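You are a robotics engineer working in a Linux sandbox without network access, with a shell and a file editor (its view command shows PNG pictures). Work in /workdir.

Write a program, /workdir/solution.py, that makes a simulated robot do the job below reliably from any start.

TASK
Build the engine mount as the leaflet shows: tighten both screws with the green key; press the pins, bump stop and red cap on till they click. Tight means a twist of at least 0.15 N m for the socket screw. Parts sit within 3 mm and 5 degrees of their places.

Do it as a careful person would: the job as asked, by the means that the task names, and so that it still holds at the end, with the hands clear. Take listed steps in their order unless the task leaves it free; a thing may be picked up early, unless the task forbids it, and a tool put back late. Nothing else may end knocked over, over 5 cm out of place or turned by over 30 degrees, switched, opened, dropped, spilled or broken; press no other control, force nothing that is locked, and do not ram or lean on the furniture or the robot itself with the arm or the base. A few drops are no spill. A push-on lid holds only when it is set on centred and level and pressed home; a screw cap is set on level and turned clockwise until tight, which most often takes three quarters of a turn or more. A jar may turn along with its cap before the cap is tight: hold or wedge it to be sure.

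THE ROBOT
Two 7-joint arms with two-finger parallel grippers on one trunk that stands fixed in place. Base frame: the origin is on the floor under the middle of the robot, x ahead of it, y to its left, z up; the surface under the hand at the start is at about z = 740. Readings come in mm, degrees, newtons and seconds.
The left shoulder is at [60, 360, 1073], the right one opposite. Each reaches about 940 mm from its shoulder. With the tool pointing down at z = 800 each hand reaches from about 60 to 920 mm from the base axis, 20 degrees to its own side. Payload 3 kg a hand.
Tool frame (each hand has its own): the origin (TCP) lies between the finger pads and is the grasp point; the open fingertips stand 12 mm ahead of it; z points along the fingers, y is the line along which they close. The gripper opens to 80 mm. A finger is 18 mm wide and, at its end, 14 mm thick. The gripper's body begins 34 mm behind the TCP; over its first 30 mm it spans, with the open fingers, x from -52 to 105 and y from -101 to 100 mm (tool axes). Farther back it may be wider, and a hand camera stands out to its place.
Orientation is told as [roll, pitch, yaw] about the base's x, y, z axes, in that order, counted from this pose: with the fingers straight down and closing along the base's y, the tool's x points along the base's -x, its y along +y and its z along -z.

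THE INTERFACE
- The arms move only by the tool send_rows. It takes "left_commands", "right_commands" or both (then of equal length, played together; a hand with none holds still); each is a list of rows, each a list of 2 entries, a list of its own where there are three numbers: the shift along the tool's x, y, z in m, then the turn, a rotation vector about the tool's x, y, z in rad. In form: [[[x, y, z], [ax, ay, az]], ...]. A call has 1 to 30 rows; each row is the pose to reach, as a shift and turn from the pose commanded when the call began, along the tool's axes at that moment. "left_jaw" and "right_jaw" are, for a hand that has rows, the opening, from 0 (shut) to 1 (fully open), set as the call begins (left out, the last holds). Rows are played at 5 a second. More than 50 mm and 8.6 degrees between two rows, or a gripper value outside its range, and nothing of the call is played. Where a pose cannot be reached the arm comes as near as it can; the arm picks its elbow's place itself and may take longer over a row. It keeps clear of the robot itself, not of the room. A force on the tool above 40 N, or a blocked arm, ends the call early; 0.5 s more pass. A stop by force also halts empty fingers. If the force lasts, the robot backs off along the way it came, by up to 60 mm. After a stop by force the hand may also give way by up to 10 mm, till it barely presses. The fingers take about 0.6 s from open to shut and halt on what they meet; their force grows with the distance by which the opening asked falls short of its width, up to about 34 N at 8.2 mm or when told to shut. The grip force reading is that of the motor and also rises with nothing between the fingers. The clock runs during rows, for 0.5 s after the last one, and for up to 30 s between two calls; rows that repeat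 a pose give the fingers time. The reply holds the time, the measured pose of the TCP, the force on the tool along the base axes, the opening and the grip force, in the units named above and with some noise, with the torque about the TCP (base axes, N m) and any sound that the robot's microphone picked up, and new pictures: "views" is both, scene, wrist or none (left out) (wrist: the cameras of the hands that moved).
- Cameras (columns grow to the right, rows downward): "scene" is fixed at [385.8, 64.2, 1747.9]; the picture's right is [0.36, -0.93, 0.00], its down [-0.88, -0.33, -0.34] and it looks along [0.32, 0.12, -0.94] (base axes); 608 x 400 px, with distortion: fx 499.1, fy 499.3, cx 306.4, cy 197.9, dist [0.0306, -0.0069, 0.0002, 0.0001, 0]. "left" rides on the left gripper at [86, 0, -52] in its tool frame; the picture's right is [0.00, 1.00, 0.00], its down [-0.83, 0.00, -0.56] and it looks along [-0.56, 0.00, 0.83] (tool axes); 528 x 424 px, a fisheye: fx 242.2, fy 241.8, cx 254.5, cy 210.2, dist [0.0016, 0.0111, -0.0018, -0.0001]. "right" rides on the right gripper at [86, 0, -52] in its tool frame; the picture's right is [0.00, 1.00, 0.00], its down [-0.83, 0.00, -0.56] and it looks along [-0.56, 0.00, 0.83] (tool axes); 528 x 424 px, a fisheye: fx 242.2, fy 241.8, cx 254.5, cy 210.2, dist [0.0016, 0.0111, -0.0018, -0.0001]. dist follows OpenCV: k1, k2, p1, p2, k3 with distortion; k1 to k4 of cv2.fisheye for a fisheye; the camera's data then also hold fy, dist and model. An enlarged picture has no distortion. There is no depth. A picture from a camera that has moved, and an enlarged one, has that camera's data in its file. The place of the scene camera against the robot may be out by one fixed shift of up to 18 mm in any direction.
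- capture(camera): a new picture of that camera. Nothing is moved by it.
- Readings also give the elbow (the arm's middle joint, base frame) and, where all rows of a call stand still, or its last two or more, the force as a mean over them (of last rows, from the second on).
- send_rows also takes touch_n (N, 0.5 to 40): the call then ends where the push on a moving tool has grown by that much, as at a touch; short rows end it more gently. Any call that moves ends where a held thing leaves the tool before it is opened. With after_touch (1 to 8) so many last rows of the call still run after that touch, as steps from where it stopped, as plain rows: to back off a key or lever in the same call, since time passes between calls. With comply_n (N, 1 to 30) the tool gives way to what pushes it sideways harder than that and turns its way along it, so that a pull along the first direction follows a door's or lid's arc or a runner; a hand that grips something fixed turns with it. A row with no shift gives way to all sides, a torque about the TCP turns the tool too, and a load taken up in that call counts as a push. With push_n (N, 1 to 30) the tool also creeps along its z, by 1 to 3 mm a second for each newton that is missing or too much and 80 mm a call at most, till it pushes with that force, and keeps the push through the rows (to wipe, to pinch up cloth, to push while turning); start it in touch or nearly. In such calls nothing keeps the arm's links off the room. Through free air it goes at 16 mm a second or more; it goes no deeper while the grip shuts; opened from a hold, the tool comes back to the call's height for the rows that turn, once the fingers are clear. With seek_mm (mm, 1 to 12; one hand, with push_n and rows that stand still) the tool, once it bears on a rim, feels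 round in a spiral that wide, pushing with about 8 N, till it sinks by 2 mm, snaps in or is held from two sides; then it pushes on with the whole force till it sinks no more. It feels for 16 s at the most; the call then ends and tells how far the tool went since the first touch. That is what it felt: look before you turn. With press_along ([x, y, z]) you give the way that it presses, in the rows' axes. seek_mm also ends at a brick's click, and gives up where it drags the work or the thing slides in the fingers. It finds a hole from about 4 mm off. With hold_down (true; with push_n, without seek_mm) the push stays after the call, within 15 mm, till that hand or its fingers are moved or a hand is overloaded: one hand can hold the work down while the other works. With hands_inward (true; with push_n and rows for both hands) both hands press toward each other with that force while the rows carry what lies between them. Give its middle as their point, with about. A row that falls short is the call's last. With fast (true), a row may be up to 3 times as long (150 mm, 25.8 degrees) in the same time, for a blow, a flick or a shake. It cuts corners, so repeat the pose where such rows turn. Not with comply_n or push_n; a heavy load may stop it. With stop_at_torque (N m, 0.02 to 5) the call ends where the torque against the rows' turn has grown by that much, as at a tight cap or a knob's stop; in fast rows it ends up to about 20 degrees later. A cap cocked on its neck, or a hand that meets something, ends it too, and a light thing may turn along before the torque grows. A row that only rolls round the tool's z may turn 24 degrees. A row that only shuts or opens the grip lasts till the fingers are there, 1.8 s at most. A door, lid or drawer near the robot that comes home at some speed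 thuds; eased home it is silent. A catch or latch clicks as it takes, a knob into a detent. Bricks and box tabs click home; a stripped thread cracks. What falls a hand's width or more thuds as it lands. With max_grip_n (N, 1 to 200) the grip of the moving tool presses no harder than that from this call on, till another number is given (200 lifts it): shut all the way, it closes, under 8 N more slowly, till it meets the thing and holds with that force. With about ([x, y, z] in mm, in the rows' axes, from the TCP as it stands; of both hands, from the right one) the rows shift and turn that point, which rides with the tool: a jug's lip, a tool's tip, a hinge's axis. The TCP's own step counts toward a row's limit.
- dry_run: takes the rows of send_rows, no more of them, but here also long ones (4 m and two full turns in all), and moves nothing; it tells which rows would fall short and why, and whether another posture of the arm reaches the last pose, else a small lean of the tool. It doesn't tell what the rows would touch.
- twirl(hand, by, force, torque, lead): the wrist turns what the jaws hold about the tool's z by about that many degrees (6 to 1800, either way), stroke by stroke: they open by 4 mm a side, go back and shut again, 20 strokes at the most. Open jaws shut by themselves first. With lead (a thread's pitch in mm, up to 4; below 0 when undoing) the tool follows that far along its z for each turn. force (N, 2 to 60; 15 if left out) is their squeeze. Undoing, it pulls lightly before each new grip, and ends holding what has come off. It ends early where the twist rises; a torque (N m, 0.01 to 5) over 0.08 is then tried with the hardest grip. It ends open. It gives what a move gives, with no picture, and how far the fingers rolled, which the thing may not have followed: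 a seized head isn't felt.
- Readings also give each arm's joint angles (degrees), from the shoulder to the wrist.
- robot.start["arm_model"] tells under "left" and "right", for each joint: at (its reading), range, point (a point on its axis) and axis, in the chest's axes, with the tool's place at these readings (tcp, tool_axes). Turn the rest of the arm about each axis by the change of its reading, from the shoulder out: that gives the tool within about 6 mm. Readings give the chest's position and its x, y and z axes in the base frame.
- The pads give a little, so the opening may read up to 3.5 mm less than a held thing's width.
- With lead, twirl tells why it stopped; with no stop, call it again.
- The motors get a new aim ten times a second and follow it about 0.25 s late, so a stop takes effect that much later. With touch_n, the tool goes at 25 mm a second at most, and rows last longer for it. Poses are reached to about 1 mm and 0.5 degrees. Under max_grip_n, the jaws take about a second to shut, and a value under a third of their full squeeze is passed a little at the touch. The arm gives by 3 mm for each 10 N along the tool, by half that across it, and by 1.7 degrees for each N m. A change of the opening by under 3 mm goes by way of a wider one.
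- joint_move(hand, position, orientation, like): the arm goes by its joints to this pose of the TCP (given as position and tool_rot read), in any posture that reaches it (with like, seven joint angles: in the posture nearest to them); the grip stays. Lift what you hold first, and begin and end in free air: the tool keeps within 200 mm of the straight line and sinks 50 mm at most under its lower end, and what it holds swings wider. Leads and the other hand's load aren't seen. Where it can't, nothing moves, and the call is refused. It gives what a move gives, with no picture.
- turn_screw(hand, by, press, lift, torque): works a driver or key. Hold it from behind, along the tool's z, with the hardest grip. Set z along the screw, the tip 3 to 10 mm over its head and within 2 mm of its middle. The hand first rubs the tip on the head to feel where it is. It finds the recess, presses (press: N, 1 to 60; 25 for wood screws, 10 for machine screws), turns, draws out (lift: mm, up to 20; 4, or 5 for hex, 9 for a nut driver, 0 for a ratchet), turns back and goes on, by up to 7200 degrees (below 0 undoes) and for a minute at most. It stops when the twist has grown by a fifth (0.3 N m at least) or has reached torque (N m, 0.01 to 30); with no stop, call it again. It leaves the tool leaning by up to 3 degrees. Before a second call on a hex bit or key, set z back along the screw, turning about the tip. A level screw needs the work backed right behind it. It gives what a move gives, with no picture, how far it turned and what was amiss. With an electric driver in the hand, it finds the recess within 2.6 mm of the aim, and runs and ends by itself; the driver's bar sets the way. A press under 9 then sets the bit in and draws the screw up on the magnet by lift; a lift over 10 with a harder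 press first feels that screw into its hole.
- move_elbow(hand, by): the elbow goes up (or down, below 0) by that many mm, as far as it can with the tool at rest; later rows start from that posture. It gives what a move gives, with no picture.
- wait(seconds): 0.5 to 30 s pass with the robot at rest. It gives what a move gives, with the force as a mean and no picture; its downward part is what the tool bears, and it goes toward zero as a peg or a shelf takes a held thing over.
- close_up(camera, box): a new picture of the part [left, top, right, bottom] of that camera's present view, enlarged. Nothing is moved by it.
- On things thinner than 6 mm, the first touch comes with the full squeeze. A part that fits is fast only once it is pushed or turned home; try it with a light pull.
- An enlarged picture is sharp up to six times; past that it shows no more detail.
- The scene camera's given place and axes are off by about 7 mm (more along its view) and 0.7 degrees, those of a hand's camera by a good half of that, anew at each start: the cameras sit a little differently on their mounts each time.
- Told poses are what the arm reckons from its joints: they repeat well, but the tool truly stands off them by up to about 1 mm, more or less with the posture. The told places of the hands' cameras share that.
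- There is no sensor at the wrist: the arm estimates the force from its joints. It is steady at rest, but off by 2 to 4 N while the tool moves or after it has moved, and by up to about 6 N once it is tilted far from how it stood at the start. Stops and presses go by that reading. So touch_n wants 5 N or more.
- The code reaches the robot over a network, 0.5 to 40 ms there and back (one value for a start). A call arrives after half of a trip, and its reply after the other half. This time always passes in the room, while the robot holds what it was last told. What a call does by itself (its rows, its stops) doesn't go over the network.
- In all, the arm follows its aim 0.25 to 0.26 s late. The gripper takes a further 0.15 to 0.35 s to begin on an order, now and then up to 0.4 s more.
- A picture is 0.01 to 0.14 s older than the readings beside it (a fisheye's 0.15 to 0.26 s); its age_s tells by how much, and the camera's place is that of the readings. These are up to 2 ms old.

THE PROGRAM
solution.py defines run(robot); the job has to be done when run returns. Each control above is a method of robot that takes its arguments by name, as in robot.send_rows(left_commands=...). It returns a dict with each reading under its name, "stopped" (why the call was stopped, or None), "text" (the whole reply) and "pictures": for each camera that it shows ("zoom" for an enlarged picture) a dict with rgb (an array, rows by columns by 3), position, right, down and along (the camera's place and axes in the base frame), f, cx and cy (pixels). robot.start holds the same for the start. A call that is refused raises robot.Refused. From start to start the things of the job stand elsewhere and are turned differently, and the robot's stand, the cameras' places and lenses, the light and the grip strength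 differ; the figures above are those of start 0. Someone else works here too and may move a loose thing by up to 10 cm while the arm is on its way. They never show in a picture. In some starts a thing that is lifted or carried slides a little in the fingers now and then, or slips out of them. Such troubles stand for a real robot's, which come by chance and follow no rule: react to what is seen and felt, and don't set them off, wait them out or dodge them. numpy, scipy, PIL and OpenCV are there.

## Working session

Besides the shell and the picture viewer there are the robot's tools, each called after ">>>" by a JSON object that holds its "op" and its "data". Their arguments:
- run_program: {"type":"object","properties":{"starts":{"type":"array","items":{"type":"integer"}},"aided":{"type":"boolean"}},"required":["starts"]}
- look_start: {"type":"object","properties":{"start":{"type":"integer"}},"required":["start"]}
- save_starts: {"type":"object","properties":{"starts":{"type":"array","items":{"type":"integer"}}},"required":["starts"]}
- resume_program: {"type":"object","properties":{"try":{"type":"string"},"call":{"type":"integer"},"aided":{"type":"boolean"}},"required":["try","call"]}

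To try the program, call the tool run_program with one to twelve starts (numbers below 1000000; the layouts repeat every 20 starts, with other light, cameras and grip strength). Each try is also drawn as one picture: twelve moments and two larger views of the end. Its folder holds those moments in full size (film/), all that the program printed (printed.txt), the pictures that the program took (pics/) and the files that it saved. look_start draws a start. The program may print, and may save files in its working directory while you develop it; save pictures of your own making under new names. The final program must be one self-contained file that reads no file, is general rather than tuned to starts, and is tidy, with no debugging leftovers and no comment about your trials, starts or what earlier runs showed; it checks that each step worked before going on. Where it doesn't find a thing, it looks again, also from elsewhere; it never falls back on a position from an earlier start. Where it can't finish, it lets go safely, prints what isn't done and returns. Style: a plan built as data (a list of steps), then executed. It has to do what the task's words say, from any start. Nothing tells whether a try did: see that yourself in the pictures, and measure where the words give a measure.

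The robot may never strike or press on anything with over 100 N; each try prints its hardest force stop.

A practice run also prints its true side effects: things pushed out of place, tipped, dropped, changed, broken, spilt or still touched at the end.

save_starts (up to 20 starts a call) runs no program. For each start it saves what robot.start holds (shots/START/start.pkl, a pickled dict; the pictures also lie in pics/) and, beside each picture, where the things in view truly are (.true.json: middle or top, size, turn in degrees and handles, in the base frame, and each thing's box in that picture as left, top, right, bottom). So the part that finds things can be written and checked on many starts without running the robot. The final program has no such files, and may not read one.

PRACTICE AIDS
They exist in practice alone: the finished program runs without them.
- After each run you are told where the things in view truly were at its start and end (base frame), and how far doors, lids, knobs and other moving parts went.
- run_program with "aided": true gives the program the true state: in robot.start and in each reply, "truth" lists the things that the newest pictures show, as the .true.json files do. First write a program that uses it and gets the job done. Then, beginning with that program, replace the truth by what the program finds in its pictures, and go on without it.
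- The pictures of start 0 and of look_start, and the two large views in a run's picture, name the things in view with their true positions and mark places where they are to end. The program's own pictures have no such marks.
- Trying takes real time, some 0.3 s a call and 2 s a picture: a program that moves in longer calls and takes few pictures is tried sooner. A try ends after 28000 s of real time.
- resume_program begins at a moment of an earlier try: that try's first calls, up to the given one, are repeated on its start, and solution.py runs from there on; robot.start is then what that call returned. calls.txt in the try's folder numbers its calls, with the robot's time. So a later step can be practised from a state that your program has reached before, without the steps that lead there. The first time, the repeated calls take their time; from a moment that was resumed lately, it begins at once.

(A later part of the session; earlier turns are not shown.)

```bash
cd /workdir && cat src/10_geometry.py src/20_pictures.py
```

```text
import contextlib
import itertools
from dataclasses import dataclass, field, replace
from functools import cached_property

import cv2
import numpy as np
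from scipy import ndimage
from scipy.optimize import least_squares
from scipy.spatial.transform import Rotation

UP = np.array([0.0, 0.0, 1.0])
CUBE = np.array(list(itertools.product((-1.0, 1.0), repeat=3)))
TABLE = 740.0
SHOULDER = {"left": np.array([60.0, 360.0, 1073.0]), "right": np.array([60.0, -360.0, 1073.0])}


class Trouble(Exception):
    """A step did not work out."""


# ---------------------------------------------------------------- geometry

def unit(v):
    return v / np.linalg.norm(v, axis=-1, keepdims=True)


def dot(a, b):
    return (a * b).sum(-1)


def wrap(angle, period=360.0):
    return (angle + period / 2) % period - period / 2


def bearing(v):
    return np.degrees(np.arctan2(v[..., 1], v[..., 0]))


def spin(degrees):
    """The rotation about the vertical."""
    return Rotation.from_euler("z", degrees, degrees=True).as_matrix()


def turned(rotvec):
    return Rotation.from_rotvec(rotvec, degrees=True).as_matrix()


def rotation_vector(matrix):
    return Rotation.from_matrix(matrix).as_rotvec(degrees=True)


def at_height(point, z):
    return np.array([point[0], point[1], z], float)


@dataclass
class Pose:
    position: np.ndarray
    axes: np.ndarray = field(default_factory=lambda: np.eye(3))

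    def outward(self, points):
        return self.position + np.asarray(points, float) @ self.axes.T

    def inward(self, points):
        return (np.asarray(points, float) - self.position) @ self.axes

    def carrying(self, inner):
        """A pose given in this frame, in the frame around it."""
        return Pose(self.outward(inner.position), self.axes @ inner.axes)

    def relative(self, outer):
        """A pose given in the frame around this one, in this frame."""
        return Pose(self.inward(outer.position), self.axes.T @ outer.axes)

    def changed(self, change):
        return self.carrying(Pose(change[:3], turned(change[3:])))

    def spun(self, degrees):
        return Pose(self.position, self.axes @ spin(degrees))

    def at(self, point):
        """The pose of a point of this frame."""
        return Pose(self.outward(point), self.axes)

    @property
    def yaw(self):
        return float(bearing(self.axes[:, 0]))

    @property
    def tilt(self):
        return float(np.degrees(np.arccos(np.clip(self.axes[2, 2], -1, 1))))


def tool_axes(heading, lean):
    """Tool axes (columns) with level jaws: the camera lies toward the heading, and the fingers lean that way."""
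    heading, lean = np.broadcast_arrays(np.radians(heading), np.radians(lean))
    way = np.stack([np.cos(heading), np.sin(heading), np.zeros_like(heading)], -1)
    cos, sin = np.cos(lean)[..., None], np.sin(lean)[..., None]
    x, z = way * cos + UP * sin, way * sin - UP * cos
    return np.stack([x, np.cross(z, x), z], -1)


def posture(side, tcp, heading, lean):
    """The wrist's distance from the shoulder and the joint angles, with the elbow at its highest."""
    upper, fore, wrist_offset, tool_length = 326.6, 392.8, 88.0, 207.0
    tcp, heading = np.asarray(tcp, float), np.asarray(heading, float)
    if side == "left":
        tcp, heading = tcp * [1, -1, 1], 360 - heading
    axes = tool_axes(heading, lean)
    x, z = axes[..., 0], axes[..., 2]
    flange = tcp - SHOULDER["right"] - tool_length * z
    forearm, out = unit(flange * [1, 1, 0]) + 0.3 * UP, 0.0
    for _ in range(12):
        out = unit(out + 2 * (forearm - dot(forearm, z)[..., None] * z))
        wrist = flange - wrist_offset * out
        span = np.linalg.norm(wrist, axis=-1)
        radial, rise = unit(wrist * [1, 1, 0]), np.arcsin(wrist[..., 2] / span)
        at_wrist = np.arccos(np.clip((span ** 2 + fore ** 2 - upper ** 2) / (2 * span * fore), -1, 1))
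        slope = rise - at_wrist - np.radians(12.1)
        forearm = radial * np.cos(slope)[..., None] + UP * np.sin(slope)[..., None]
    at_shoulder = np.arccos(np.clip((span ** 2 + upper ** 2 - fore ** 2) / (2 * span * upper), -1, 1))
    elbow_axis, wrist_axis = np.cross(UP, radial), np.cross(out, z)
    q1 = bearing(radial)
    q2 = 75.4 - np.degrees(rise + at_shoulder)
    q4 = 90 - np.degrees(slope) - q2
    q5 = np.degrees(np.arctan2(dot(np.cross(elbow_axis, wrist_axis), forearm), dot(elbow_axis, wrist_axis)))
    q6 = np.degrees(np.arctan2(dot(forearm, out), dot(forearm, z)))
    q7 = np.degrees(np.arctan2(dot(np.cross(x, out), z), -dot(out, x)))
    q7 = q1 + 180 - heading + wrap(q7 - (q1 + 180 - heading))
    return span, np.stack([q1, q2, 0 * q1, q4, q5, q6, q7], -1)


def ease(side, tcp, heading, lean):
    """How well the arm takes a pose: below 0 not at all, from 2 on with room to spare."""
    span, q = posture(side, tcp, heading, lean)
    return np.minimum.reduce([(714 - span) / 8, (q[..., 5] - 2) / 10, (q[..., 6] + 205) / 10,
                              (115 - q[..., 6]) / 10, (130 - np.abs(q[..., 4])) / 20, np.full_like(span, 3.0)])


def route(side, start, goal, loaded):
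    """The easiest sweep about the shoulder between two (x, y, z, heading, lean); a loaded hand keeps its lean."""
    def polar(stance):
        offset = stance[:3] - SHOULDER[side]
        return np.array([np.hypot(*offset[:2]), bearing(offset), stance[2], stance[3] - bearing(offset), stance[4]])

    first, last = polar(np.asarray(start, float)), polar(np.asarray(goal, float))
    corners = [np.linspace(first, last, 4)]
    for reach in (first[0], last[0], *range(560, 830, 30)):
        for lean in (first[4], last[4]) + (() if loaded else (0, 10, -10)):
            corners.append(np.linspace(first, last, 4))
            corners[-1][1:3, 0], corners[-1][1:3, 3], corners[-1][1:3, 4] = reach, (first[3], last[3]), lean
    corners = np.array(corners)
    shares = np.linspace(0, 1, 13)[1:, None]
    paths = np.concatenate([corners[:, [i]] + shares * (corners[:, [i + 1]] - corners[:, [i]]) for i in range(3)], 1)
    reach, angle, z, heading, lean = np.moveaxis(paths, -1, 0)
    x, y = SHOULDER[side][:2, None, None] + reach * [np.cos(np.radians(angle)), np.sin(np.radians(angle))]
    eases = np.minimum(ease(side, np.stack([x, y, z], -1), heading + angle, lean), 1.5)
    detour = np.abs(np.diff(corners, axis=1)).sum(1) @ [0.0005, 0, 0, 0, 0.002]
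    best = int(np.argmax(eases.min(1) + 0.3 * eases.mean(1) - detour))
    return np.stack([x, y, z, heading + angle, lean], -1)[best]


# ---------------------------------------------------------------- pictures

# The logarithms of red and of blue over green, less those of the table top.
PALETTE = {"table": (0, 0), "grey": (0.11, 0.10), "yellow": (0.28, -0.4), "red": (1.1, 0), "orange": (1.05, -0.65),
           "green": (-0.65, -0.4), "blue": (-0.7, 0.95)}


def tint(rgb):
    levels = np.log(cv2.GaussianBlur(rgb, (0, 0), 1.2) + 6)
    return levels[..., [0, 2]] - levels[..., [1]]


class Picture:
    """A picture with its camera.

    mount corrects the camera's told place (a shift and a turn in its own axes); blocks are boxes that hide things;
    table_tint is how this camera renders the table top.
    """

    def __init__(self, data, mount=(0, 0, 0, 0, 0, 0), blocks=(), table_tint=None):
        self.data, self.blocks, self.table_tint, self.gradients = data, list(blocks), table_tint, {}
        self.rgb = np.asarray(data["rgb"], np.float32)
        told = np.column_stack([data["right"], data["down"], data["along"]])
        self.position = np.asarray(data["position"], float) + told @ mount[:3]
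        self.axes = told @ turned(mount[3:])

    def project(self, points):
        data = self.data
        local = (np.asarray(points, float) - self.position) @ self.axes
        if data.get("model") == "fisheye":
            off_axis = np.hypot(local[..., 0], local[..., 1]) + 1e-9
            angle = np.arctan2(off_axis, local[..., 2])
            bent = angle * (1 + sum(k * angle ** (2 * i + 2) for i, k in enumerate(data["dist"])))
            flat = local[..., :2] * (bent / off_axis)[..., None]
        else:
            flat = local[..., :2] / np.maximum(local[..., 2:], 1e-3)
        return flat * [data["f"], data.get("fy", data["f"])] + [data["cx"], data["cy"]]

    def covers(self, pixels, border=2):
        rows, columns = self.rgb.shape[:2]
        return np.all((pixels >= border) & (pixels <= [columns - 1 - border, rows - 1 - border]), axis=-1)

    def sees(self, points, blocks=()):
        seen = self.covers(self.project(points), 4)
        for pose, low, high in [*self.blocks, *blocks]:
            eye = pose.inward(self.position)
            way = (pose.inward(points[seen]) - eye + 1e-9).T
            first, second = (low - eye)[:, None] / way, (high - eye)[:, None] / way
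            enters, leaves = np.minimum(first, second).max(0), np.maximum(first, second).min(0)
            seen[seen] = ~((enters < leaves) & (enters < 1) & (leaves > 0))
        return seen

    def sample(self, pixels, image=None):
        """The image's values at these pixels (rows by columns by 2)."""
        image = self.rgb if image is None else image
        return cv2.remap(image, pixels.astype(np.float32), None, cv2.INTER_LINEAR, borderMode=cv2.BORDER_REPLICATE)

    @cached_property
    def colours(self):
        """For each pixel, the number of the nearest colour in the palette."""
        shades = np.array(list(PALETTE.values()), np.float32)
        return (((tint(self.rgb) - self.table_tint)[..., None, :] - shades) ** 2).sum(-1).argmin(-1)

    def shows(self, colour, points):
        """How much of that colour the picture has at these points (rows by columns by 3)."""
        return self.sample(self.project(points), np.float32(self.colours == list(PALETTE).index(colour)))

    def contrast(self, pixels, normals, signs, blur):
        """The step across each edge point, in grey levels; a sign tells on which side it must be brighter."""
        blur = round(max(blur, 0.8) * 4) / 4
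        if blur not in self.gradients:
            soft = cv2.GaussianBlur(self.rgb, (0, 0), blur)
            self.gradients[blur] = [cv2.Sobel(soft, -1, *order) * blur * 2.5 / 8 for order in ((1, 0), (0, 1))]
        by_column, by_row = (self.sample(pixels, image) for image in self.gradients[blur])
        across = by_column * normals[..., :1] + by_row * normals[..., 1:]
        along = by_row * normals[..., :1] - by_column * normals[..., 1:]
        step = np.where(signs == 0, np.sqrt((across ** 2).mean(-1)), signs * across.mean(-1))
        return np.maximum(step - 0.5 * np.sqrt((along ** 2).mean(-1)), 0)


# ---------------------------------------------------------------- fitting edge models to pictures
# A shape is a function of the eye's place that gives its visible edge points: rows of (point, tangent, sign).
# Outlines run anticlockwise as seen; sign +1 means brighter outside, -1 brighter inside, 0 either.

def circle(centre, radius, sign=0, toward=None, spread=90):
    """A level circle, or the arc of it that lies toward a point."""
    middle, spread = (0, 180) if toward is None else (bearing(toward - np.asarray(centre, float)), spread)
    count = max(6, int((24 + 3 * radius) * spread / 180))
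    angle = np.radians(middle + spread * (2 * np.arange(count) + 1 - count) / count)
    cos, sin, zero = np.cos(angle), np.sin(angle), np.zeros(count)
    return np.column_stack([centre + radius * np.stack([cos, sin, zero], 1), -sin, cos, zero, zero + sign])


def line(start, end, sign=0, pitch=2.0):
    start, end = np.asarray(start, float), np.asarray(end, float)
    count = max(3, int(np.linalg.norm(end - start) / pitch))
    points = start + (end - start) * ((np.arange(count) + 0.5) / count)[:, None]
    return np.column_stack([points, np.tile([*unit(end - start), sign], (count, 1))])


def rectangle(low, high, z, sign=0, pitch=2.0):
    corners = [(low[0], low[1], z), (high[0], low[1], z), (high[0], high[1], z), (low[0], high[1], z)]
    return np.vstack([line(a, b, sign, pitch) for a, b in zip(corners, corners[1:] + corners[:1])])


def outline(profile, eye, sign=0, pitch=1.0):
    """The silhouette of a convex turned body, given by the (radius, height) corners of its profile."""
    angle = np.linspace(0, 2 * np.pi, 72, endpoint=False)
    rims = [np.column_stack([r * np.cos(angle), r * np.sin(angle), 0 * angle + z]) for r, z in profile]
    return silhouette(np.vstack(rims), eye, sign, pitch)


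def silhouette(points, eye, sign=0, pitch=1.0):
    """The silhouette of the convex body round these points."""
    toward = unit(eye - points.mean(0))
    right = unit(np.cross(UP, toward) + [1e-6, 0, 0])
    flat = (points - eye) @ np.column_stack([right, np.cross(toward, right)]) / ((eye - points) @ toward)[:, None]
    hull = points[cv2.convexHull(flat.astype(np.float32), returnPoints=False).ravel()]
    hull = np.vstack([hull, hull[:1]])
    steps = np.diff(hull, axis=0)
    run = np.concatenate([[0], np.cumsum(np.linalg.norm(steps - np.outer(steps @ toward, toward), axis=1))])
    ticks = np.arange(pitch / 2, run[-1], pitch)
    return np.column_stack([*(np.interp(ticks, run, column) for column in hull.T),
                            unit(steps[np.searchsorted(run, ticks) - 1]), 0 * ticks + sign])


def behind_cylinder(edges, eye, radius, low, high, centre=(0, 0)):
    """Which edge points an upright cylinder hides."""
    shares = np.linspace(0.003, 0.45, 60)[:, None, None]
    on_the_way = edges[:, :3] + (eye - edges[:, :3]) * shares
    inside = np.linalg.norm(on_the_way[..., :2] - centre, axis=-1) < radius
    return (inside & (on_the_way[..., 2] > low) & (on_the_way[..., 2] < high)).any(0)


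def placed(shape, pose):
    """A shape that has this pose in the frame in which it is fitted."""
    def moved(eye):
        edges = shape(pose.inward(eye))
        return np.column_stack([pose.outward(edges[:, :3]), edges[:, 3:6] @ pose.axes.T, edges[:, 6]])

    return moved


def edge_pixels(picture, pose, edges):
    pixels = picture.project(pose.outward(edges[:, :3]))
    tangents = unit(picture.project(pose.outward(edges[:, :3] + 0.01 * edges[:, 3:6])) - pixels)
    return pixels, tangents[:, ::-1] * [-1, 1]


def visible_edges(shape, picture, pose):
    edges = shape(pose.inward(picture.position))
    return edges[picture.sees(pose.outward(edges[:, :3]))]


def pixel_size(picture, point):
    """Millimetres to a pixel at this point."""
    return 1 / np.linalg.norm(picture.project(point + picture.axes[:, 0]) - picture.project(point))


def search(shape, picture, poses, shifts, step=1.0):
    """The best of these poses, each shifted by these vectors."""
    blur = 0.6 * step / pixel_size(picture, poses[0].position)
    best = (0.0, poses[len(poses) // 2])
    for trial in poses:
        edges = visible_edges(shape, picture, trial)
        if len(edges) < 8:
            continue
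        normals = edge_pixels(picture, trial, edges)[1]
        pixels = picture.project(trial.outward(edges[:, :3]) + shifts[:, None])
        contrast = picture.contrast(pixels, normals, edges[:, 6], blur)
        scores = (contrast / (contrast + 12)).mean(1)
        if scores.max() > best[0]:
            best = (scores.max(), Pose(trial.position + shifts[scores.argmax()], trial.axes))
    return best[1]


def grid(ranges, step, axes=np.eye(3)):
    """Shifts within these ranges along these axes."""
    ticks = [np.arange(-int(reach / step), int(reach / step) + 1) * step for reach in ranges]
    return np.stack(np.meshgrid(*ticks), -1).reshape(-1, 3) @ axes.T


def nearest_edges(picture, pose, edges, reach):
    """Where each edge point shows in the picture, its normal there, and how clear it is (0 to 1)."""
    pixels, normals = edge_pixels(picture, pose, edges)
    offsets = np.arange(-np.ceil(reach) - 1, np.ceil(reach) + 1.1, 0.5)
    contrast = picture.contrast(pixels[:, None] + normals[:, None] * offsets[:, None], normals[:, None],
                                edges[:, 6:], 1.0)
    before, here, after = contrast[:, :-2], contrast[:, 1:-1], contrast[:, 2:]
    worth = np.where((here > before) & (here >= after), here / (here + 25), 0) / (1 + (offsets[1:-1] / reach) ** 2)
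    row, peak = np.arange(len(edges)), worth.argmax(1)
    before, here, after = before[row, peak], here[row, peak], after[row, peak]
    offset = offsets[1:-1][peak] + 0.25 * (after - before) / np.maximum(2 * here - before - after, 1e-3)
    clarity = np.where(worth[row, peak] > 0, here ** 2 / (here ** 2 + 8 ** 2), 0)
    return pixels + normals * offset[:, None], normals, clarity


def refine(shape, pictures, pose, doubt, reach=1.0, prior=None):
    """Draws a pose onto the edges near it.

    doubt is how far it may lie from the prior (mm along, degrees about the prior's axes). Gives the pose and the
    share of its edge points that the pictures confirm.
    """
    prior, doubt = prior or pose, np.maximum(doubt, 1e-3)
    change = np.concatenate([prior.inward(pose.position), rotation_vector(prior.axes.T @ pose.axes)])
    confirmed = 0.0
    for share in (1, 1, 0.6, 0.4, 0.3, 0.3):
        pose = prior.changed(change)
        normal, pull, hits = np.diag(doubt ** -2.0), -change * doubt ** -2.0, []
        for picture in pictures:
            edges = visible_edges(shape, picture, pose)
            if len(edges) < 8:
                continue
            window = max(share * reach / pixel_size(picture, pose.position), 1.5)
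            found, normals, clarity = nearest_edges(picture, pose, edges, window)
            pixels = picture.project(pose.outward(edges[:, :3]))
            slopes = np.column_stack([
                dot(picture.project(prior.changed(change + nudge).outward(edges[:, :3])) - pixels, normals) / 0.01
                for nudge in 0.01 * np.eye(6)])
            gaps = dot(found - pixels, normals)
            weights = clarity / (1 + (2 * gaps / window) ** 2) ** 2
            normal += slopes.T @ (slopes * weights[:, None])
            pull += slopes.T @ (gaps * weights)
            hits.append(clarity * (np.abs(gaps) < 0.7 * window))
        if not hits:
            return pose, 0.0
        change, confirmed = change + np.linalg.solve(normal, pull), np.concatenate(hits).mean()
    return prior.changed(change), confirmed
```

```bash
cd /workdir && cat src/30_shapes.py src/40_hand.py
```

```text
# ---------------------------------------------------------------- the things
# Each thing has its origin in the middle of the face that it rests on; x runs across a long thing, y along it.

POSTS = np.array([[0, 45, 0], [0, -45, 0]], float)
POST_TOP = 72.0
BOLTS = np.array([[x, y, 13.3] for x in (-43, 43) for y in (-106, 106)], float)
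TRAY_HOLES = np.array([[x, y, 16] for x in (-24, 24) for y in (-44, 0, 44)], float)
PIN_HOLES = np.array([[-53, 48, 13], [-53, -48, 13]], float)
STOP_HOLE = np.array([-53, 16, 13], float)
STUD = np.array([-53, -18, 13], float)
STAND_TOP = 28.0
HANDLE = 86.0
SOCKET_DEPTH = 5.7
THREAD_PITCH = 1.25


def round_shape(radius, sign=0):
    return lambda eye: circle((0, 0, 0), radius, sign)


def fixture_shape(eye):
    return np.vstack([circle(bolt, 2.2, 1) for bolt in BOLTS])


def finger_shape(eye):
    """The faces of the shut fingers' pads that the hand's camera sees, in the tool's frame."""
    return np.vstack([line((8.8, -8.25, -4), (8.8, -8.25, 9), pitch=0.5), line((8.8, 8.25, -4), (8.8, 8.25, 9), pitch=0.5)])


def tray_shape(eye):
    return rectangle((-40, -60), (40, 60), 16)


def stand_shape(eye):
    return rectangle((-16, -16), (16, 16), STAND_TOP, pitch=1.0)


def post_shape(eye):
    return np.vstack([circle((0, 0, 0), 6.0), circle((0, 0, 0), 4.25)])


def stud_shape(eye):
    return circle((0, 0, 0), 3.5)


def ring_shape(eye):
    return np.vstack([outline([(18.9, 0), (19.85, 1), (19.85, 9), (18.9, 10)], eye, 1), circle((0, 0, 10), 8.3)])


def bush_shape(eye):
    rim = outline([(13.1, 0), (14, 0.9), (14, 31.1), (13.1, 32)], eye, pitch=1.5)
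    return np.vstack([circle((0, 0, 32), 12.7, 1), circle((0, 0, 32), 9.2, -1), rim[rim[:, 2] < 30]])


def arm_shape(eye):
    deck = [line((-71, -60, 13), (-22, -60, 13)), line((-22, 60, 13), (-71, 60, 13)), line((-71, 60, 13), (-71, -60, 13))]
    deck = np.vstack(deck + [circle(hole, 5.1) for hole in (*PIN_HOLES, STOP_HOLE)])
    for post in POSTS:
        deck = deck[~behind_cylinder(deck, eye, 22.5, 0, 32, post[:2])]
    return np.vstack([deck] + [circle(post + 32 * UP, radius) for post in POSTS for radius in (16, 21)])


def plate_shape(eye):
    corners = np.array(list(itertools.product((-19, 19), (-66, 66), (0, 5))), float)
    return np.vstack([silhouette(corners, eye, pitch=2.0)] + [circle(post + 5 * UP, 5.2) for post in POSTS])


def pegged(profile, length, eye, sign, pitch):
    """The silhouette of a turned body with a peg under it."""
    radius = profile[0][0]
    body, peg = outline(profile, eye, sign, pitch), outline([(3.3, -length), (4, 0.7 - length), (4, 0)], eye, sign, pitch)
    return np.vstack([body[~behind_cylinder(body, 2 * body[:, :3] - eye, 4, -length, 0)],
                      peg[~behind_cylinder(peg, eye, radius + 0.2, -0.2, 8)]])


def hole_shape(eye):
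    return np.vstack([circle((0, 0, 0), 5.2), circle((0, 0, -1), 4.2)])


def bore_shape(eye):
    """A post's bore, as it shows through the plate's hole."""
    return circle((0, 0, -5.7), 3.55)


def screw_shape(eye):
    return np.vstack([pegged([(6.4, 0), (6.4, 7.6), (6.0, 8)], 12, eye, 1, 0.5), circle((0, 0, 8), 3.7, 1, eye, 60)])


def socket_shape(eye):
    """The six edges of a screw's socket, with a corner toward x."""
    side = [np.array([3.15, y, 4.3 + np.hypot(3.15, y)]) for y in np.linspace(-1.7, 1.7, 4)]
    return np.vstack([line(spin(angle) @ start, spin(angle) @ end, 1)
                      for angle in range(30, 360, 60) for start, end in zip(side, side[1:])])


def pin_shape(eye):
    return np.vstack([pegged([(6.5, 0), (6.5, 12.7), (3, 19)], 10, eye, 0, 0.7), circle((0, 0, 19), 3.0)])


def stop_shape(eye):
    return pegged([(13, 0), (13, 10.5), (9, 18.7), (5, 20.8)], 10, eye, 0, 1.0)


def cap_shape(eye):
    return outline([(7, 0), (7.5, 0.5), (7.5, 18.2), (5, 21)], eye, 0, 0.7)


def key_shape(eye):
    corners = np.array(list(itertools.product((-3.6, 3.6), (-29.6, 29.6), (HANDLE - 4.6, HANDLE + 4.6))))
    rounding = 5.4 * unit(np.array(list(itertools.product((-1, 0, 1), repeat=3))) + 1e-9)
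    hexagon = [(3.35 * np.sin(angle), 3.35 * np.cos(angle)) for angle in np.radians(range(0, 360, 60))]
    shaft = silhouette(np.array([(*corner, z) for corner in hexagon for z in (0, HANDLE)]), eye, 1, 0.7)
    shaft = shaft[~behind_cylinder(shaft, eye, 14, HANDLE - 10, HANDLE + 10) & (shaft[:, 2] < HANDLE - 12)]
    return np.vstack([silhouette((corners[:, None] + rounding).reshape(-1, 3), eye, 0, 1.5), shaft])


@dataclass
class Body:
    """An upright prism: a rectangle of these half sizes, grown by a radius. Its top's colour helps to find it."""
    top: float
    half: tuple = (0, 0)
    radius: float = 0
    centre: tuple = (0, 0)
    colour: str = None
    hole: float = 0
    low: float = 0

    def distance(self, points):
        beyond = np.abs(points[..., :2] - self.centre) - self.half
        return np.linalg.norm(np.maximum(beyond, 0), axis=-1) + np.minimum(beyond.max(-1), 0) - self.radius


@dataclass(frozen=True)
class Grip:
    """The width between the fingers, the fingertips' height above the thing's origin, and the heading against its x."""
    width: float
    tip: float
    turn: float = 0
    drawback: float = 0

    def point(self, lean):
        """Where the TCP is in the thing's frame."""
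        return (self.tip + 12 * np.cos(np.radians(lean)) + 8.8 * abs(np.sin(np.radians(lean)))) * UP


@dataclass(eq=False)
class Kind:
    """period is the turn after which it looks the same (0 if it is round); peg is how far it reaches below its origin."""
    name: str
    shape: object
    bodies: list
    period: int = 0
    grips: tuple = ()
    peg: float = 0
    leans: range = range(-10, 50, 5)

    @property
    def height(self):
        return max(body.top for body in self.bodies)

    @property
    def radius(self):
        return max(np.linalg.norm(np.abs(body.centre) + body.half) + body.radius for body in self.bodies)


FIXTURE = Kind("fixture", fixture_shape, [
    Body(12, (52, 115)), Body(20, (42, 85)), Body(20, (22, 97)),
    *(Body(12, (4, 112), centre=(x, 0), colour="blue") for x in (-47, 47)),
    *(Body(12, (48, 7), centre=(0, y), colour="blue") for y in (-106, 106)),
    *(Body(POST_TOP, radius=7, centre=post[:2]) for post in POSTS)], 180)
TRAY = Kind("tray", tray_shape, [Body(16, (40, 60), colour="grey"), Body(6, (12, 82))], 180)
STAND = Kind("key stand", stand_shape, [Body(STAND_TOP, (16, 16)), Body(6, (12, 38))], 180)
KEY = Kind("key", key_shape, [Body(96, (6, 32), 3, colour="green", low=76), Body(76, radius=3.5)], 180,
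           (Grip(70, 71.7), Grip(70, 71.7, 180)), leans=range(-40, -15, 5))
RING = Kind("ring", ring_shape, [Body(10, radius=20, colour="grey", hole=8)], 0, (Grip(40, 2),))
BUSH = Kind("bush", bush_shape, [Body(32, radius=14, colour="grey", hole=7)], 0, (Grip(28, 14), Grip(28, 22, 0, 0.3)))
ARM = Kind("cast arm", arm_shape, [
    *(Body(32, radius=22, centre=post[:2], colour="grey", hole=15) for post in POSTS), Body(28, (10, 24)),
    Body(13, (24.5, 60), centre=(-46.5, 0), colour="grey"), Body(13, (12, 30), centre=(-20, 0)),
    Body(29, radius=4, centre=STUD[:2])], 360, (Grip(20, 15.5, 90), Grip(20, 15.5, 270)), leans=range(-35, 50, 5))
PLATE = Kind("plate", plate_shape, [Body(5, (19, 66), colour="yellow"), Body(17, (7, 20))], 180,
             (Grip(40, 7), Grip(14, 7, 90), Grip(40, 7, 180), Grip(14, 7, 270)))
SCREW = Kind("screw", screw_shape, [Body(8, radius=6.5)], 0, (Grip(13, 1.8),), 12)
PIN = Kind("pin", pin_shape, [Body(19, radius=6.5)], 0, (Grip(13, 3),), 10)
STOP = Kind("bump stop", stop_shape, [Body(15, radius=13, colour="orange"), Body(21, radius=9)], 0, (Grip(26, 2),), 10)
CAP = Kind("cap", cap_shape, [Body(15, radius=7.5, colour="red"), Body(21, radius=7.5)], 0,
           (Grip(15, 6), Grip(15, 11, 0, 0.3)))


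@dataclass(eq=False)
class Thing:
    kind: Kind
    pose: Pose

    def clearance(self, points):
        """How far these points keep from it; a gap above it counts threefold."""
        local = self.pose.inward(points)
        return np.min([np.maximum(body.distance(local), 3 * (local[..., 2] - body.top))
                       for body in self.kind.bodies], axis=0)

    def blocks(self, margin=0.0):
        """Its bodies as boxes."""
        spans = [(body, np.add(body.half, body.radius + margin)) for body in self.kind.bodies]
        return [(self.pose, np.append(body.centre - span, body.low - margin), np.append(body.centre + span, body.top + margin))
                for body, span in spans]

    def rim(self):
        """Points round the tops of its bodies."""
        ways = np.array([spin(angle)[:2, 0] for angle in range(5, 360, 15)])
        return self.pose.outward([[*(body.centre + np.sign(way) * body.half + body.radius * way), body.top]
                                  for body in self.kind.bodies for way in ways])

    def frame(self, margin):
        """The corners of the box round it."""
        return np.vstack([pose.outward(list(itertools.product(*zip(low, high)))) for pose, low, high in self.blocks(margin)])


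# ---------------------------------------------------------------- the hands

class Hand:
    """One arm with its gripper and camera.

    aim is the commanded TCP; load is the thing in the fingers, hold the grip on it and held its pose in the tool's frame.
    """

    def __init__(self, robot, side):
        self.robot, self.side, self.reply = robot, side, robot.start
        self.aim, self.aim_axes = self.tcp, self.axes
        self.heading = 180 + wrap(bearing(self.axes[:, 0]) - 180)
        self.lean = np.degrees(np.arcsin(self.axes[2, 0]))
        self.mount, self.finger_offset, self.table_tint = np.zeros(6), np.zeros(3), None
        self.load = self.hold = self.held = None
        self.sounds = []
        first = Picture(robot.start["pictures"][side])
        self.lens = first.data
        self.camera_place = (first.position - self.tcp) @ self.axes
        self.camera_axes = self.axes.T @ first.axes

    def reading(self, name):
        return np.array(self.reply[f"{self.side}_{name}"], float)

    @property
    def tcp(self):
        return self.reading("position")

    @property
    def axes(self):
        return Rotation.from_euler("xyz", self.reading("tool_rot"), degrees=True).as_matrix() @ np.diag([-1.0, 1, -1])

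    @property
    def tool(self):
        return Pose(self.tcp, self.axes)

    @property
    def stance(self):
        return np.array([*self.aim, self.heading, self.lean])

    @property
    def width(self):
        return float(self.reading("width"))

    @property
    def force(self):
        return self.reading("contact_force")

    @property
    def load_pose(self):
        return self.tool.carrying(self.held)

    def holds(self):
        return self.load is not None and abs(self.width - self.hold.width + 1) < 4

    def tcp_for(self, position, heading=None, lean=None):
        """The TCP at which the held thing is at this place."""
        axes = self.axes if heading is None else tool_axes(heading, self.lean if lean is None else lean)
        return position - axes @ self.held.position

    def play(self, poses, opening=None, **options):
        """Sends (tcp, axes) as rows; tells whether something stopped them."""
        for first in range(0, len(poses), 30):
            batch = poses[first:first + 30]
            rows = [[((tcp - self.aim) @ self.aim_axes / 1000).tolist(),
                     np.radians(rotation_vector(self.aim_axes.T @ axes)).tolist()] for tcp, axes in batch]
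            call = {f"{self.side}_commands": rows, **options}
            if opening is not None:
                call[f"{self.side}_jaw"] = float(np.clip(opening / 80, 0, 1))
            self.reply = self.robot.send_rows(**call)
            self.sounds.append(self.reply.get("heard") or "")
            if self.reply["stopped"]:
                self.take_up(batch)
                return True
            self.aim, self.aim_axes = batch[-1]
        return False

    def take_up(self, poses):
        """Reckons the commanded pose after these rows were stopped."""
        if "on the row's line" in self.reply["stopped"]:
            poses = [(self.aim, self.aim_axes), *poses]
            shares = np.linspace(0, 1, 21)
            between = [(tcp + share * (next_tcp - tcp), axes @ turned(share * rotation_vector(axes.T @ next_axes)))
                       for (tcp, axes), (next_tcp, next_axes) in zip(poses, poses[1:]) for share in shares]
            tcp, axes = self.tcp, self.axes
            self.aim, self.aim_axes = min(between, key=lambda pose: np.linalg.norm(pose[0] - tcp)
                                          + 2 * np.linalg.norm(rotation_vector(pose[1].T @ axes)))
        else:
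            self.aim, self.aim_axes = self.tcp, self.axes

    def recentre(self, share=0.4):
        """In free air: draws the reckoned command toward the measured pose, so that errors don't add up."""
        self.aim = self.aim + share * (self.tcp - self.aim)
        self.aim_axes = self.aim_axes @ turned(share * rotation_vector(self.aim_axes.T @ self.axes))

    def follow(self, path, step=40.0, turn=7.0, rest=1, **options):
        """Goes along a path of (x, y, z, heading, lean) at so many mm and degrees a row."""
        path = np.vstack([self.stance, path])
        gaps = np.diff(path, axis=0)
        rows = np.maximum(np.linalg.norm(gaps[:, :3], axis=1) / step, np.linalg.norm(gaps[:, 3:], axis=1) / turn)
        clock = np.concatenate([[0], np.cumsum(rows + 1e-6)])
        ticks = np.linspace(0, clock[-1], int(np.ceil(clock[-1])) + 1)[1:]
        points = np.column_stack([np.interp(ticks, clock, column) for column in path.T])
        poses = [(point[:3], tool_axes(*point[3:])) for point in points]
        stopped = self.play(poses + poses[-1:] * rest, **options)
        self.heading, self.lean = path[-1, 3:]
        if stopped:
            self.heading += wrap(bearing(self.aim_axes[:, 0]) - self.heading)
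            self.lean = np.degrees(np.arcsin(self.aim_axes[2, 0]))
        return stopped

    def move(self, tcp, heading=None, lean=None, **options):
        heading = self.heading if heading is None else heading
        lean = self.lean if lean is None else lean
        return self.follow([[*tcp, heading, lean]], **options)

    def grip(self, opening, rows=4, **options):
        self.play([(self.aim, self.aim_axes)] * rows, opening=opening, **options)

    def turn_load(self, position, headings, **options):
        """Turns the held thing about the vertical through this place."""
        return self.follow([[*self.tcp_for(position, heading), heading, self.lean] for heading in headings], **options)

    def lower(self, position, force, straight=False, step=2.5):
        """Lowers the held thing to a place, or straight down to its height, till it meets this force."""
        tcp = self.tcp_for(position)
        touched = self.move(at_height(self.tcp, tcp[2]) if straight else tcp, step=step, touch_n=force)
        note("lowered", touched, self.load_pose.position - position, hand=self)
        if not self.holds():
            raise Trouble(f"the {self.load.kind.name} slipped out of the fingers")
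        return touched

    def feel_in(self, force):
        """Presses down, and feels round for the way in."""
        self.play([(self.aim, self.aim_axes)] * 3, push_n=force, seek_mm=3, press_along=(-UP @ self.aim_axes).tolist())
        self.aim, self.aim_axes = self.tcp, self.axes
        note("felt", hand=self, text=True)

    def look(self, points, blocks=()):
        """An enlarged picture of the hand's camera that holds these points, once the arm has settled."""
        self.reply = self.robot.wait(seconds=0.8)
        lens = dict(self.lens, position=self.tcp + self.axes @ self.camera_place)
        lens["right"], lens["down"], lens["along"] = (self.axes @ self.camera_axes).T
        pixels = Picture(lens, self.mount).project(points).reshape(-1, 2)
        size = np.array(self.lens["rgb"].shape[1::-1])
        middle = (pixels.min(0) + pixels.max(0)) / 2
        half = np.maximum(np.ptp(pixels, axis=0) / 2, 30)
        low, high = np.clip(middle - half, 0, size - 30), np.clip(middle + half, 30, size)
        reply = self.robot.close_up(camera=self.side, box=[int(v) for v in (*low, *high)])
        data = dict(reply["pictures"]["zoom"], position=lens["position"])
        return Picture(data, self.mount, [*self.blocks(), *blocks], self.table_tint)

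    def blocks(self):
        """The fingers and the palm as boxes, a little enlarged."""
        tool, half = self.tool.at(self.finger_offset), self.width / 2
        boxes = [((-10, half - 1.2, -7), (10, half + 15, 12.5)), ((-11.5, half + 7, -34), (11.5, half + 26, -5)),
                 ((-20, 0, -100), (20, 103, -32))]
        return [(tool, *np.sort(np.array(box) * [1, way, 1], axis=0)) for box in boxes for way in (1, -1)]
```

```bash
cd /workdir && cat src/45_plan.py src/50_survey.py
```

```text
# ---------------------------------------------------------------- choosing how to hold things

HEADINGS = np.arange(-90.0, 480.0, 10.0)


def hand_points(opening):
    """Points on the hand's underside, in the tool's frame."""
    half = opening / 2
    finger = [(x, half + y, z) for x in (-8.8, -4.4, 0, 4.4, 8.8) for z, back in ((12, 14), (3, 14.5), (-6, 15))
              for y in np.linspace(0, back, 4)]
    finger += [(x, half + y, z) for x in (-10, -5, 0, 5, 10) for y, z in ((18, -11), (22, -17), (26, -22))]
    palm = [(x, y, z) for x, z in ((0, -34), (9, -34), (19, -34), (25, -42), (31, -50), (32, -65), (32, -85))
            for y in np.arange(2, 104, 5)]
    box = [(x, y, z) for x, z in ((-28, -41), (-36, -41), (-44, -41), (-53, -41), (-53, -55), (-53, -70), (-53, -85))
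           for y in (2, 8, 14, 21)]
    camera = [(x, y, z) for x, z in ((42, -62), (54, -60), (66, -57), (76, -52), (87, -46), (97, -56), (106, -68))
              for y in (3, 9, 16)]
    wrist = [(55 * np.cos(angle), 55 * np.sin(angle), z) for angle in np.linspace(0.1, 3.0, 12) for z in (-100, -130)]
    one_side = np.array(finger + palm + [(-x, y, z) for x, y, z in palm if x] + box + camera + wrist)
    return np.vstack([one_side, one_side * [1, -1, 1]])


def travel_height(kind, grip, lean):
    """The TCP's height at which a held thing passes over all others."""
    return TABLE + 110 + max(grip.point(lean)[2] + kind.peg, 30)


@dataclass
class Bench:
    """What stands on the table: known things, the heights of anything else, and where the bare table shows."""
    things: list
    clutter: np.ndarray = None
    bare: np.ndarray = None

    def clearance(self, points, without=()):
        """How far these points keep from everything; a gap above something counts threefold."""
        room = 3 * (points[..., 2] - TABLE - self.clutter[cell_of(points)])
        for thing in self.things:
            if thing not in without:
                near = ((np.linalg.norm(points[..., :2] - thing.pose.position[:2], axis=-1) < thing.kind.radius + 15)
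                        & (points[..., 2] < thing.pose.position[2] + thing.kind.height + 5))
                room[near] = np.minimum(room[near], thing.clearance(points[near]))
        return room

    def hiding(self, point, without=()):
        """The boxes of the things near a point, which may hide it."""
        return [block for thing in self.things for block in thing.blocks(-0.5)
                if thing not in without and np.linalg.norm((thing.pose.position - point)[:2]) < thing.kind.radius + 110]

    def free_spots(self, thing, near):
        """Places on the bare table with room for a thing, well apart; those nearest to a point come first."""
        room = CELL * ndimage.distance_transform_edt(self.bare)[::8, ::8]
        cells = CELLS[::8, ::8]
        for other in self.things:
            if other is not thing:
                room = np.minimum(room, other.clearance(cells) - 12)
        cells = cells[(room > thing.kind.radius + 15) & (cells[..., 0] > 590) & (cells[..., 0] < 860)]
        while len(cells):
            spot = cells[np.linalg.norm((cells - near)[:, :2], axis=1).argmin()]
            cells = cells[np.linalg.norm(cells - spot, axis=1) > 45]
            for turn in range(0, max(thing.kind.period, 1), 60):
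                yield Pose(spot, spin(thing.pose.yaw + turn))


@dataclass
class Stance:
    """A way to hold a thing at a place, and its worth: from 0 (barely possible) to 1 (with room to spare)."""
    side: str
    lean: float
    grip: Grip
    heading: float
    worth: float


def rate(bench, side, thing, tcps, headings, lean, opening, without=(), sweep=0):
    """The worth of each heading for a hand that holds a thing from these TCPs and then turns clockwise by sweep."""
    tcps = np.broadcast_to(tcps, (len(headings), 3))
    rise = np.linspace(0, TABLE + 110 + thing.kind.peg - thing.pose.position[2], 3).clip(0)[:, None, None] * UP
    turns = np.linspace(0, sweep, 1 + sweep // 20)
    comfort = np.min([ease(side, tcps + rise, headings - turn, lean) for turn in turns], axis=(0, 1))
    within = (comfort > 0.2) & (tcps[:, 1] * np.sign(SHOULDER[side][1]) > -260)
    room = np.zeros(len(headings))
    if within.any():
        points = np.concatenate([hand_points(opening) @ tool_axes(headings[within] - turn, lean).transpose(0, 2, 1)
                                 for turn in turns], axis=1) + tcps[within, None]
        room[within] = np.where(thing.clearance(points).min(1) > 1.5, bench.clearance(points, without).min(1), 0)
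    merits = np.minimum([(comfort - 0.2) / 1.6, (room - 1.5) / 4.5], 1)
    worth = 0.65 * merits.min(0) + 0.26 * merits.mean(0) + 0.02 * comfort + 0.002 * np.minimum(room, 15)
    return np.where(merits.min(0) > 0, worth, 0)


def stances(bench, thing, play, without=(), period=360, sweep=0):
    """For each hand, lean and grip, the best heading to hold a thing where it is, with so much play a finger."""
    best = {}
    for side, lean, grip in itertools.product(SHOULDER, thing.kind.leans, thing.kind.grips):
        headings = thing.pose.yaw + grip.turn + period * np.arange(-4, 5) if thing.kind.period else HEADINGS
        worths = rate(bench, side, thing, thing.pose.outward(grip.point(lean)), headings, lean, grip.width + 2 * play,
                      without, sweep)
        if worths.max() > 0:
            best[side, lean, grip] = Stance(side, lean, grip, headings[worths.argmax()], worths.max())
    return best


def ways_to_take(bench, thing, without=()):
    return stances(bench, thing, 4, [thing, *without])


@dataclass
class Transfer:
    """A thing's way to a goal, with one hand, lean and grip."""
    worth: float = -1
    thing: Thing = None
    goal: Pose = None
    pick: Stance = None
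    place: Stance = None


def best_transfer(thing, goal, picks, places):
    pairs = [(picks[key], places[key]) for key in picks if key in places]
    transfers = [Transfer(min(pick.worth, place.worth) + 0.2 * (pick.worth + place.worth) - 0.006 * abs(pick.lean - 20)
                          - pick.grip.drawback, thing, goal, pick, place) for pick, place in pairs]
    return max(transfers, key=lambda transfer: transfer.worth, default=Transfer())


def best_stopover(bench, thing, picks, near, onward=None):
    """The best transfer of a thing to a free spot near a point; onward are the stances to which it has to go from there."""
    best = Transfer()
    for spot in itertools.islice(bench.free_spots(thing, near), 30 if picks else 0):
        there = ways_to_take(bench, Thing(thing.kind, spot), [thing])
        transfer = best_transfer(thing, spot, picks, there)
        enough = min(0.8, max(pick.worth for pick in picks.values()) - 0.1)
        if onward is not None:
            transfer.worth = min(transfer.worth, best_transfer(thing, spot, there, onward).worth)
            enough = min(enough, max(place.worth for place in onward.values()) - 0.1)
        best = max(best, transfer, key=lambda transfer: transfer.worth)
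        if best.worth > enough:
            break
    return best


def stroke_range(side, tcp, lean):
    """The headings between which a hand turns freely at this place, at most 135 degrees apart."""
    headings = np.arange(-90.0, 480.0, 3.0)
    comfort = np.minimum(ease(side, tcp, headings, lean), ease(side, tcp + 18 * UP, headings, lean))
    for count in range(46, 23, -1):
        least = np.lib.stride_tricks.sliding_window_view(comfort, count).min(1)
        if least.max() > 0.8:
            break
    return headings[least.argmax()], headings[least.argmax() + count - 1], least.max()


# ---------------------------------------------------------------- finding things on the table

CELL = 1.5
CELLS = np.stack(np.meshgrid(np.arange(530, 1010, CELL), np.arange(-690, 690, CELL), [TABLE], indexing="ij"), -1)[:, :, 0]


def cell_of(points):
    """Row and column of the table's cell under each point."""
    index = np.round((points[..., :2] - CELLS[0, 0, :2]) / CELL).astype(int)
    return tuple(np.moveaxis(np.clip(index, 0, np.array(CELLS.shape[:2]) - 1), -1, 0))


def colour_map(pictures, colour, height):
    """For each cell, the share of the pictures that show this colour at this height above it."""
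    points = CELLS + height * UP
    seen = [picture.sees(points) for picture in pictures]
    shown = sum(picture.shows(colour, points) * mask for picture, mask in zip(pictures, seen))
    return np.float32(shown / np.maximum(sum(seen), 1))


def candidates(kind, pictures, least, base=0.0):
    """Poses at which the pictures have the colours of this kind, with other colours round it; the best first."""
    reach = int((kind.radius + 10) / CELL)
    offsets = CELL * np.stack(np.mgrid[-reach:reach + 1, -reach:reach + 1], -1)
    layers = {}
    for body in kind.bodies:
        if body.colour:
            layers.setdefault((body.colour, base + body.top), []).append(body)
    maps = {layer: colour_map(pictures, *layer) for layer in layers}
    best, best_yaw = np.zeros(CELLS.shape[:2]), np.zeros(CELLS.shape[:2])
    for yaw in range(0, max(kind.period, 1), 5):
        local = offsets @ spin(yaw)[:2, :2]
        gap = np.min([body.distance(local) for body in kind.bodies], axis=0)
        score = 0
        for layer, bodies in layers.items():
            inside = np.any([(body.distance(local) < -0.5) & (np.linalg.norm(local - body.centre, axis=-1) >= body.hole)
                             for body in bodies], axis=0)
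            around = (gap > 2) & (np.min([body.distance(local) for body in bodies], axis=0) < 8)
            score += cv2.filter2D(maps[layer], -1, inside / inside.sum() - around / around.sum()) / len(layers)
        best_yaw[score > best] = yaw
        best = np.maximum(best, score)
    poses = []
    while best.max() > least and len(poses) < 12:
        cell = np.unravel_index(best.argmax(), best.shape)
        poses.append((Pose(CELLS[cell] + base * UP, spin(wrap(best_yaw[cell], kind.period or 360))), best[cell]))
        best[np.linalg.norm(CELLS - CELLS[cell], axis=-1) < max(kind.radius, 15)] = 0
    return poses


def fit_standing(kind, pictures, pose, reach=3.0):
    """The pose of an upright thing near this one, at the same height, and the share of its edges that show."""
    nearest = min(pictures, key=lambda picture: (not picture.sees(pose.position[None])[0],
                                                 np.linalg.norm(picture.position - pose.position)))
    turns = np.arange(-4.5, 5, 1.5) if kind.period else (0,)
    step = max(0.6, pixel_size(nearest, pose.position))
    pose = search(kind.shape, nearest, [pose.spun(turn) for turn in turns], grid([reach, reach, 0], step), 1.3 * step)
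    return refine(kind.shape, pictures, pose, [3, 3, 0, 0, 0, 3 if kind.period else 0], 2 * step)


def clutter_map(pictures, things):
    """Heights of what stands on the table besides these things, and where the bare table shows.

    Its height is not known: it counts as 50 mm high, or as a board that leans back if it runs out of view.
    """
    blocks = [block for thing in things for block in thing.blocks(4)]
    seen = [picture.sees(CELLS, blocks) for picture in pictures]
    bare = np.any([mask & (picture.shows("table", CELLS) > 0.5) for picture, mask in zip(pictures, seen)], axis=0)
    taken = ndimage.binary_opening(np.any(seen, axis=0) & ~bare, iterations=2)
    taken &= np.logical_or.accumulate(ndimage.binary_opening(bare, iterations=5), axis=0)
    board = np.logical_and.accumulate(~ndimage.binary_opening(bare, iterations=3)[::-1], axis=0)[::-1]
    board &= np.logical_or.accumulate(board & taken, axis=0)
    heights = np.where(board, 1.7 * CELL * np.cumsum(board, axis=0), 50 * taken)
    return ndimage.maximum_filter(heights, 5), bare


def fit_camera(pictures, fixture):
    """The correction of a camera's mount with which the fixture's bolts agree in all its pictures."""
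    marks = []
    for picture in pictures:
        if picture.sees(fixture.outward(BOLTS)).all():
            poses = [fixture.spun(turn) for turn in (-1.5, 0, 1.5)]
            pose = search(fixture_shape, picture, poses, grid([18, 18, 9], 1.5), 1.5)
            for bolt in BOLTS:
                head = search(round_shape(2.2, 1), picture, [pose.at(bolt)], grid([4, 4, 0], 0.5), 0.7)
                head, share = refine(round_shape(2.2, 1), [picture], head, [2, 2, 0, 0, 0, 0], 0.8)
                if share > 0.7:
                    marks.append((dict(picture.data, rgb=[]), bolt, picture.project(head.position)))
    if len(marks) < 14:
        raise Trouble("the fixture's bolts don't show")

    def misses(guess):
        pose = fixture.changed(np.array([*guess[6:8], 0, 0, 0, guess[8]]))
        gaps = [Picture(data, guess[:6]).project(pose.outward(bolt)) - pixel for data, bolt, pixel in marks]
        return np.concatenate([*gaps, 0.5 * guess[3:6]])

    best = least_squares(misses, np.zeros(9), loss="cauchy", f_scale=0.7)
    note("camera", len(marks), best.x, np.median(np.abs(best.fun)))
    return best.x[:6]
```

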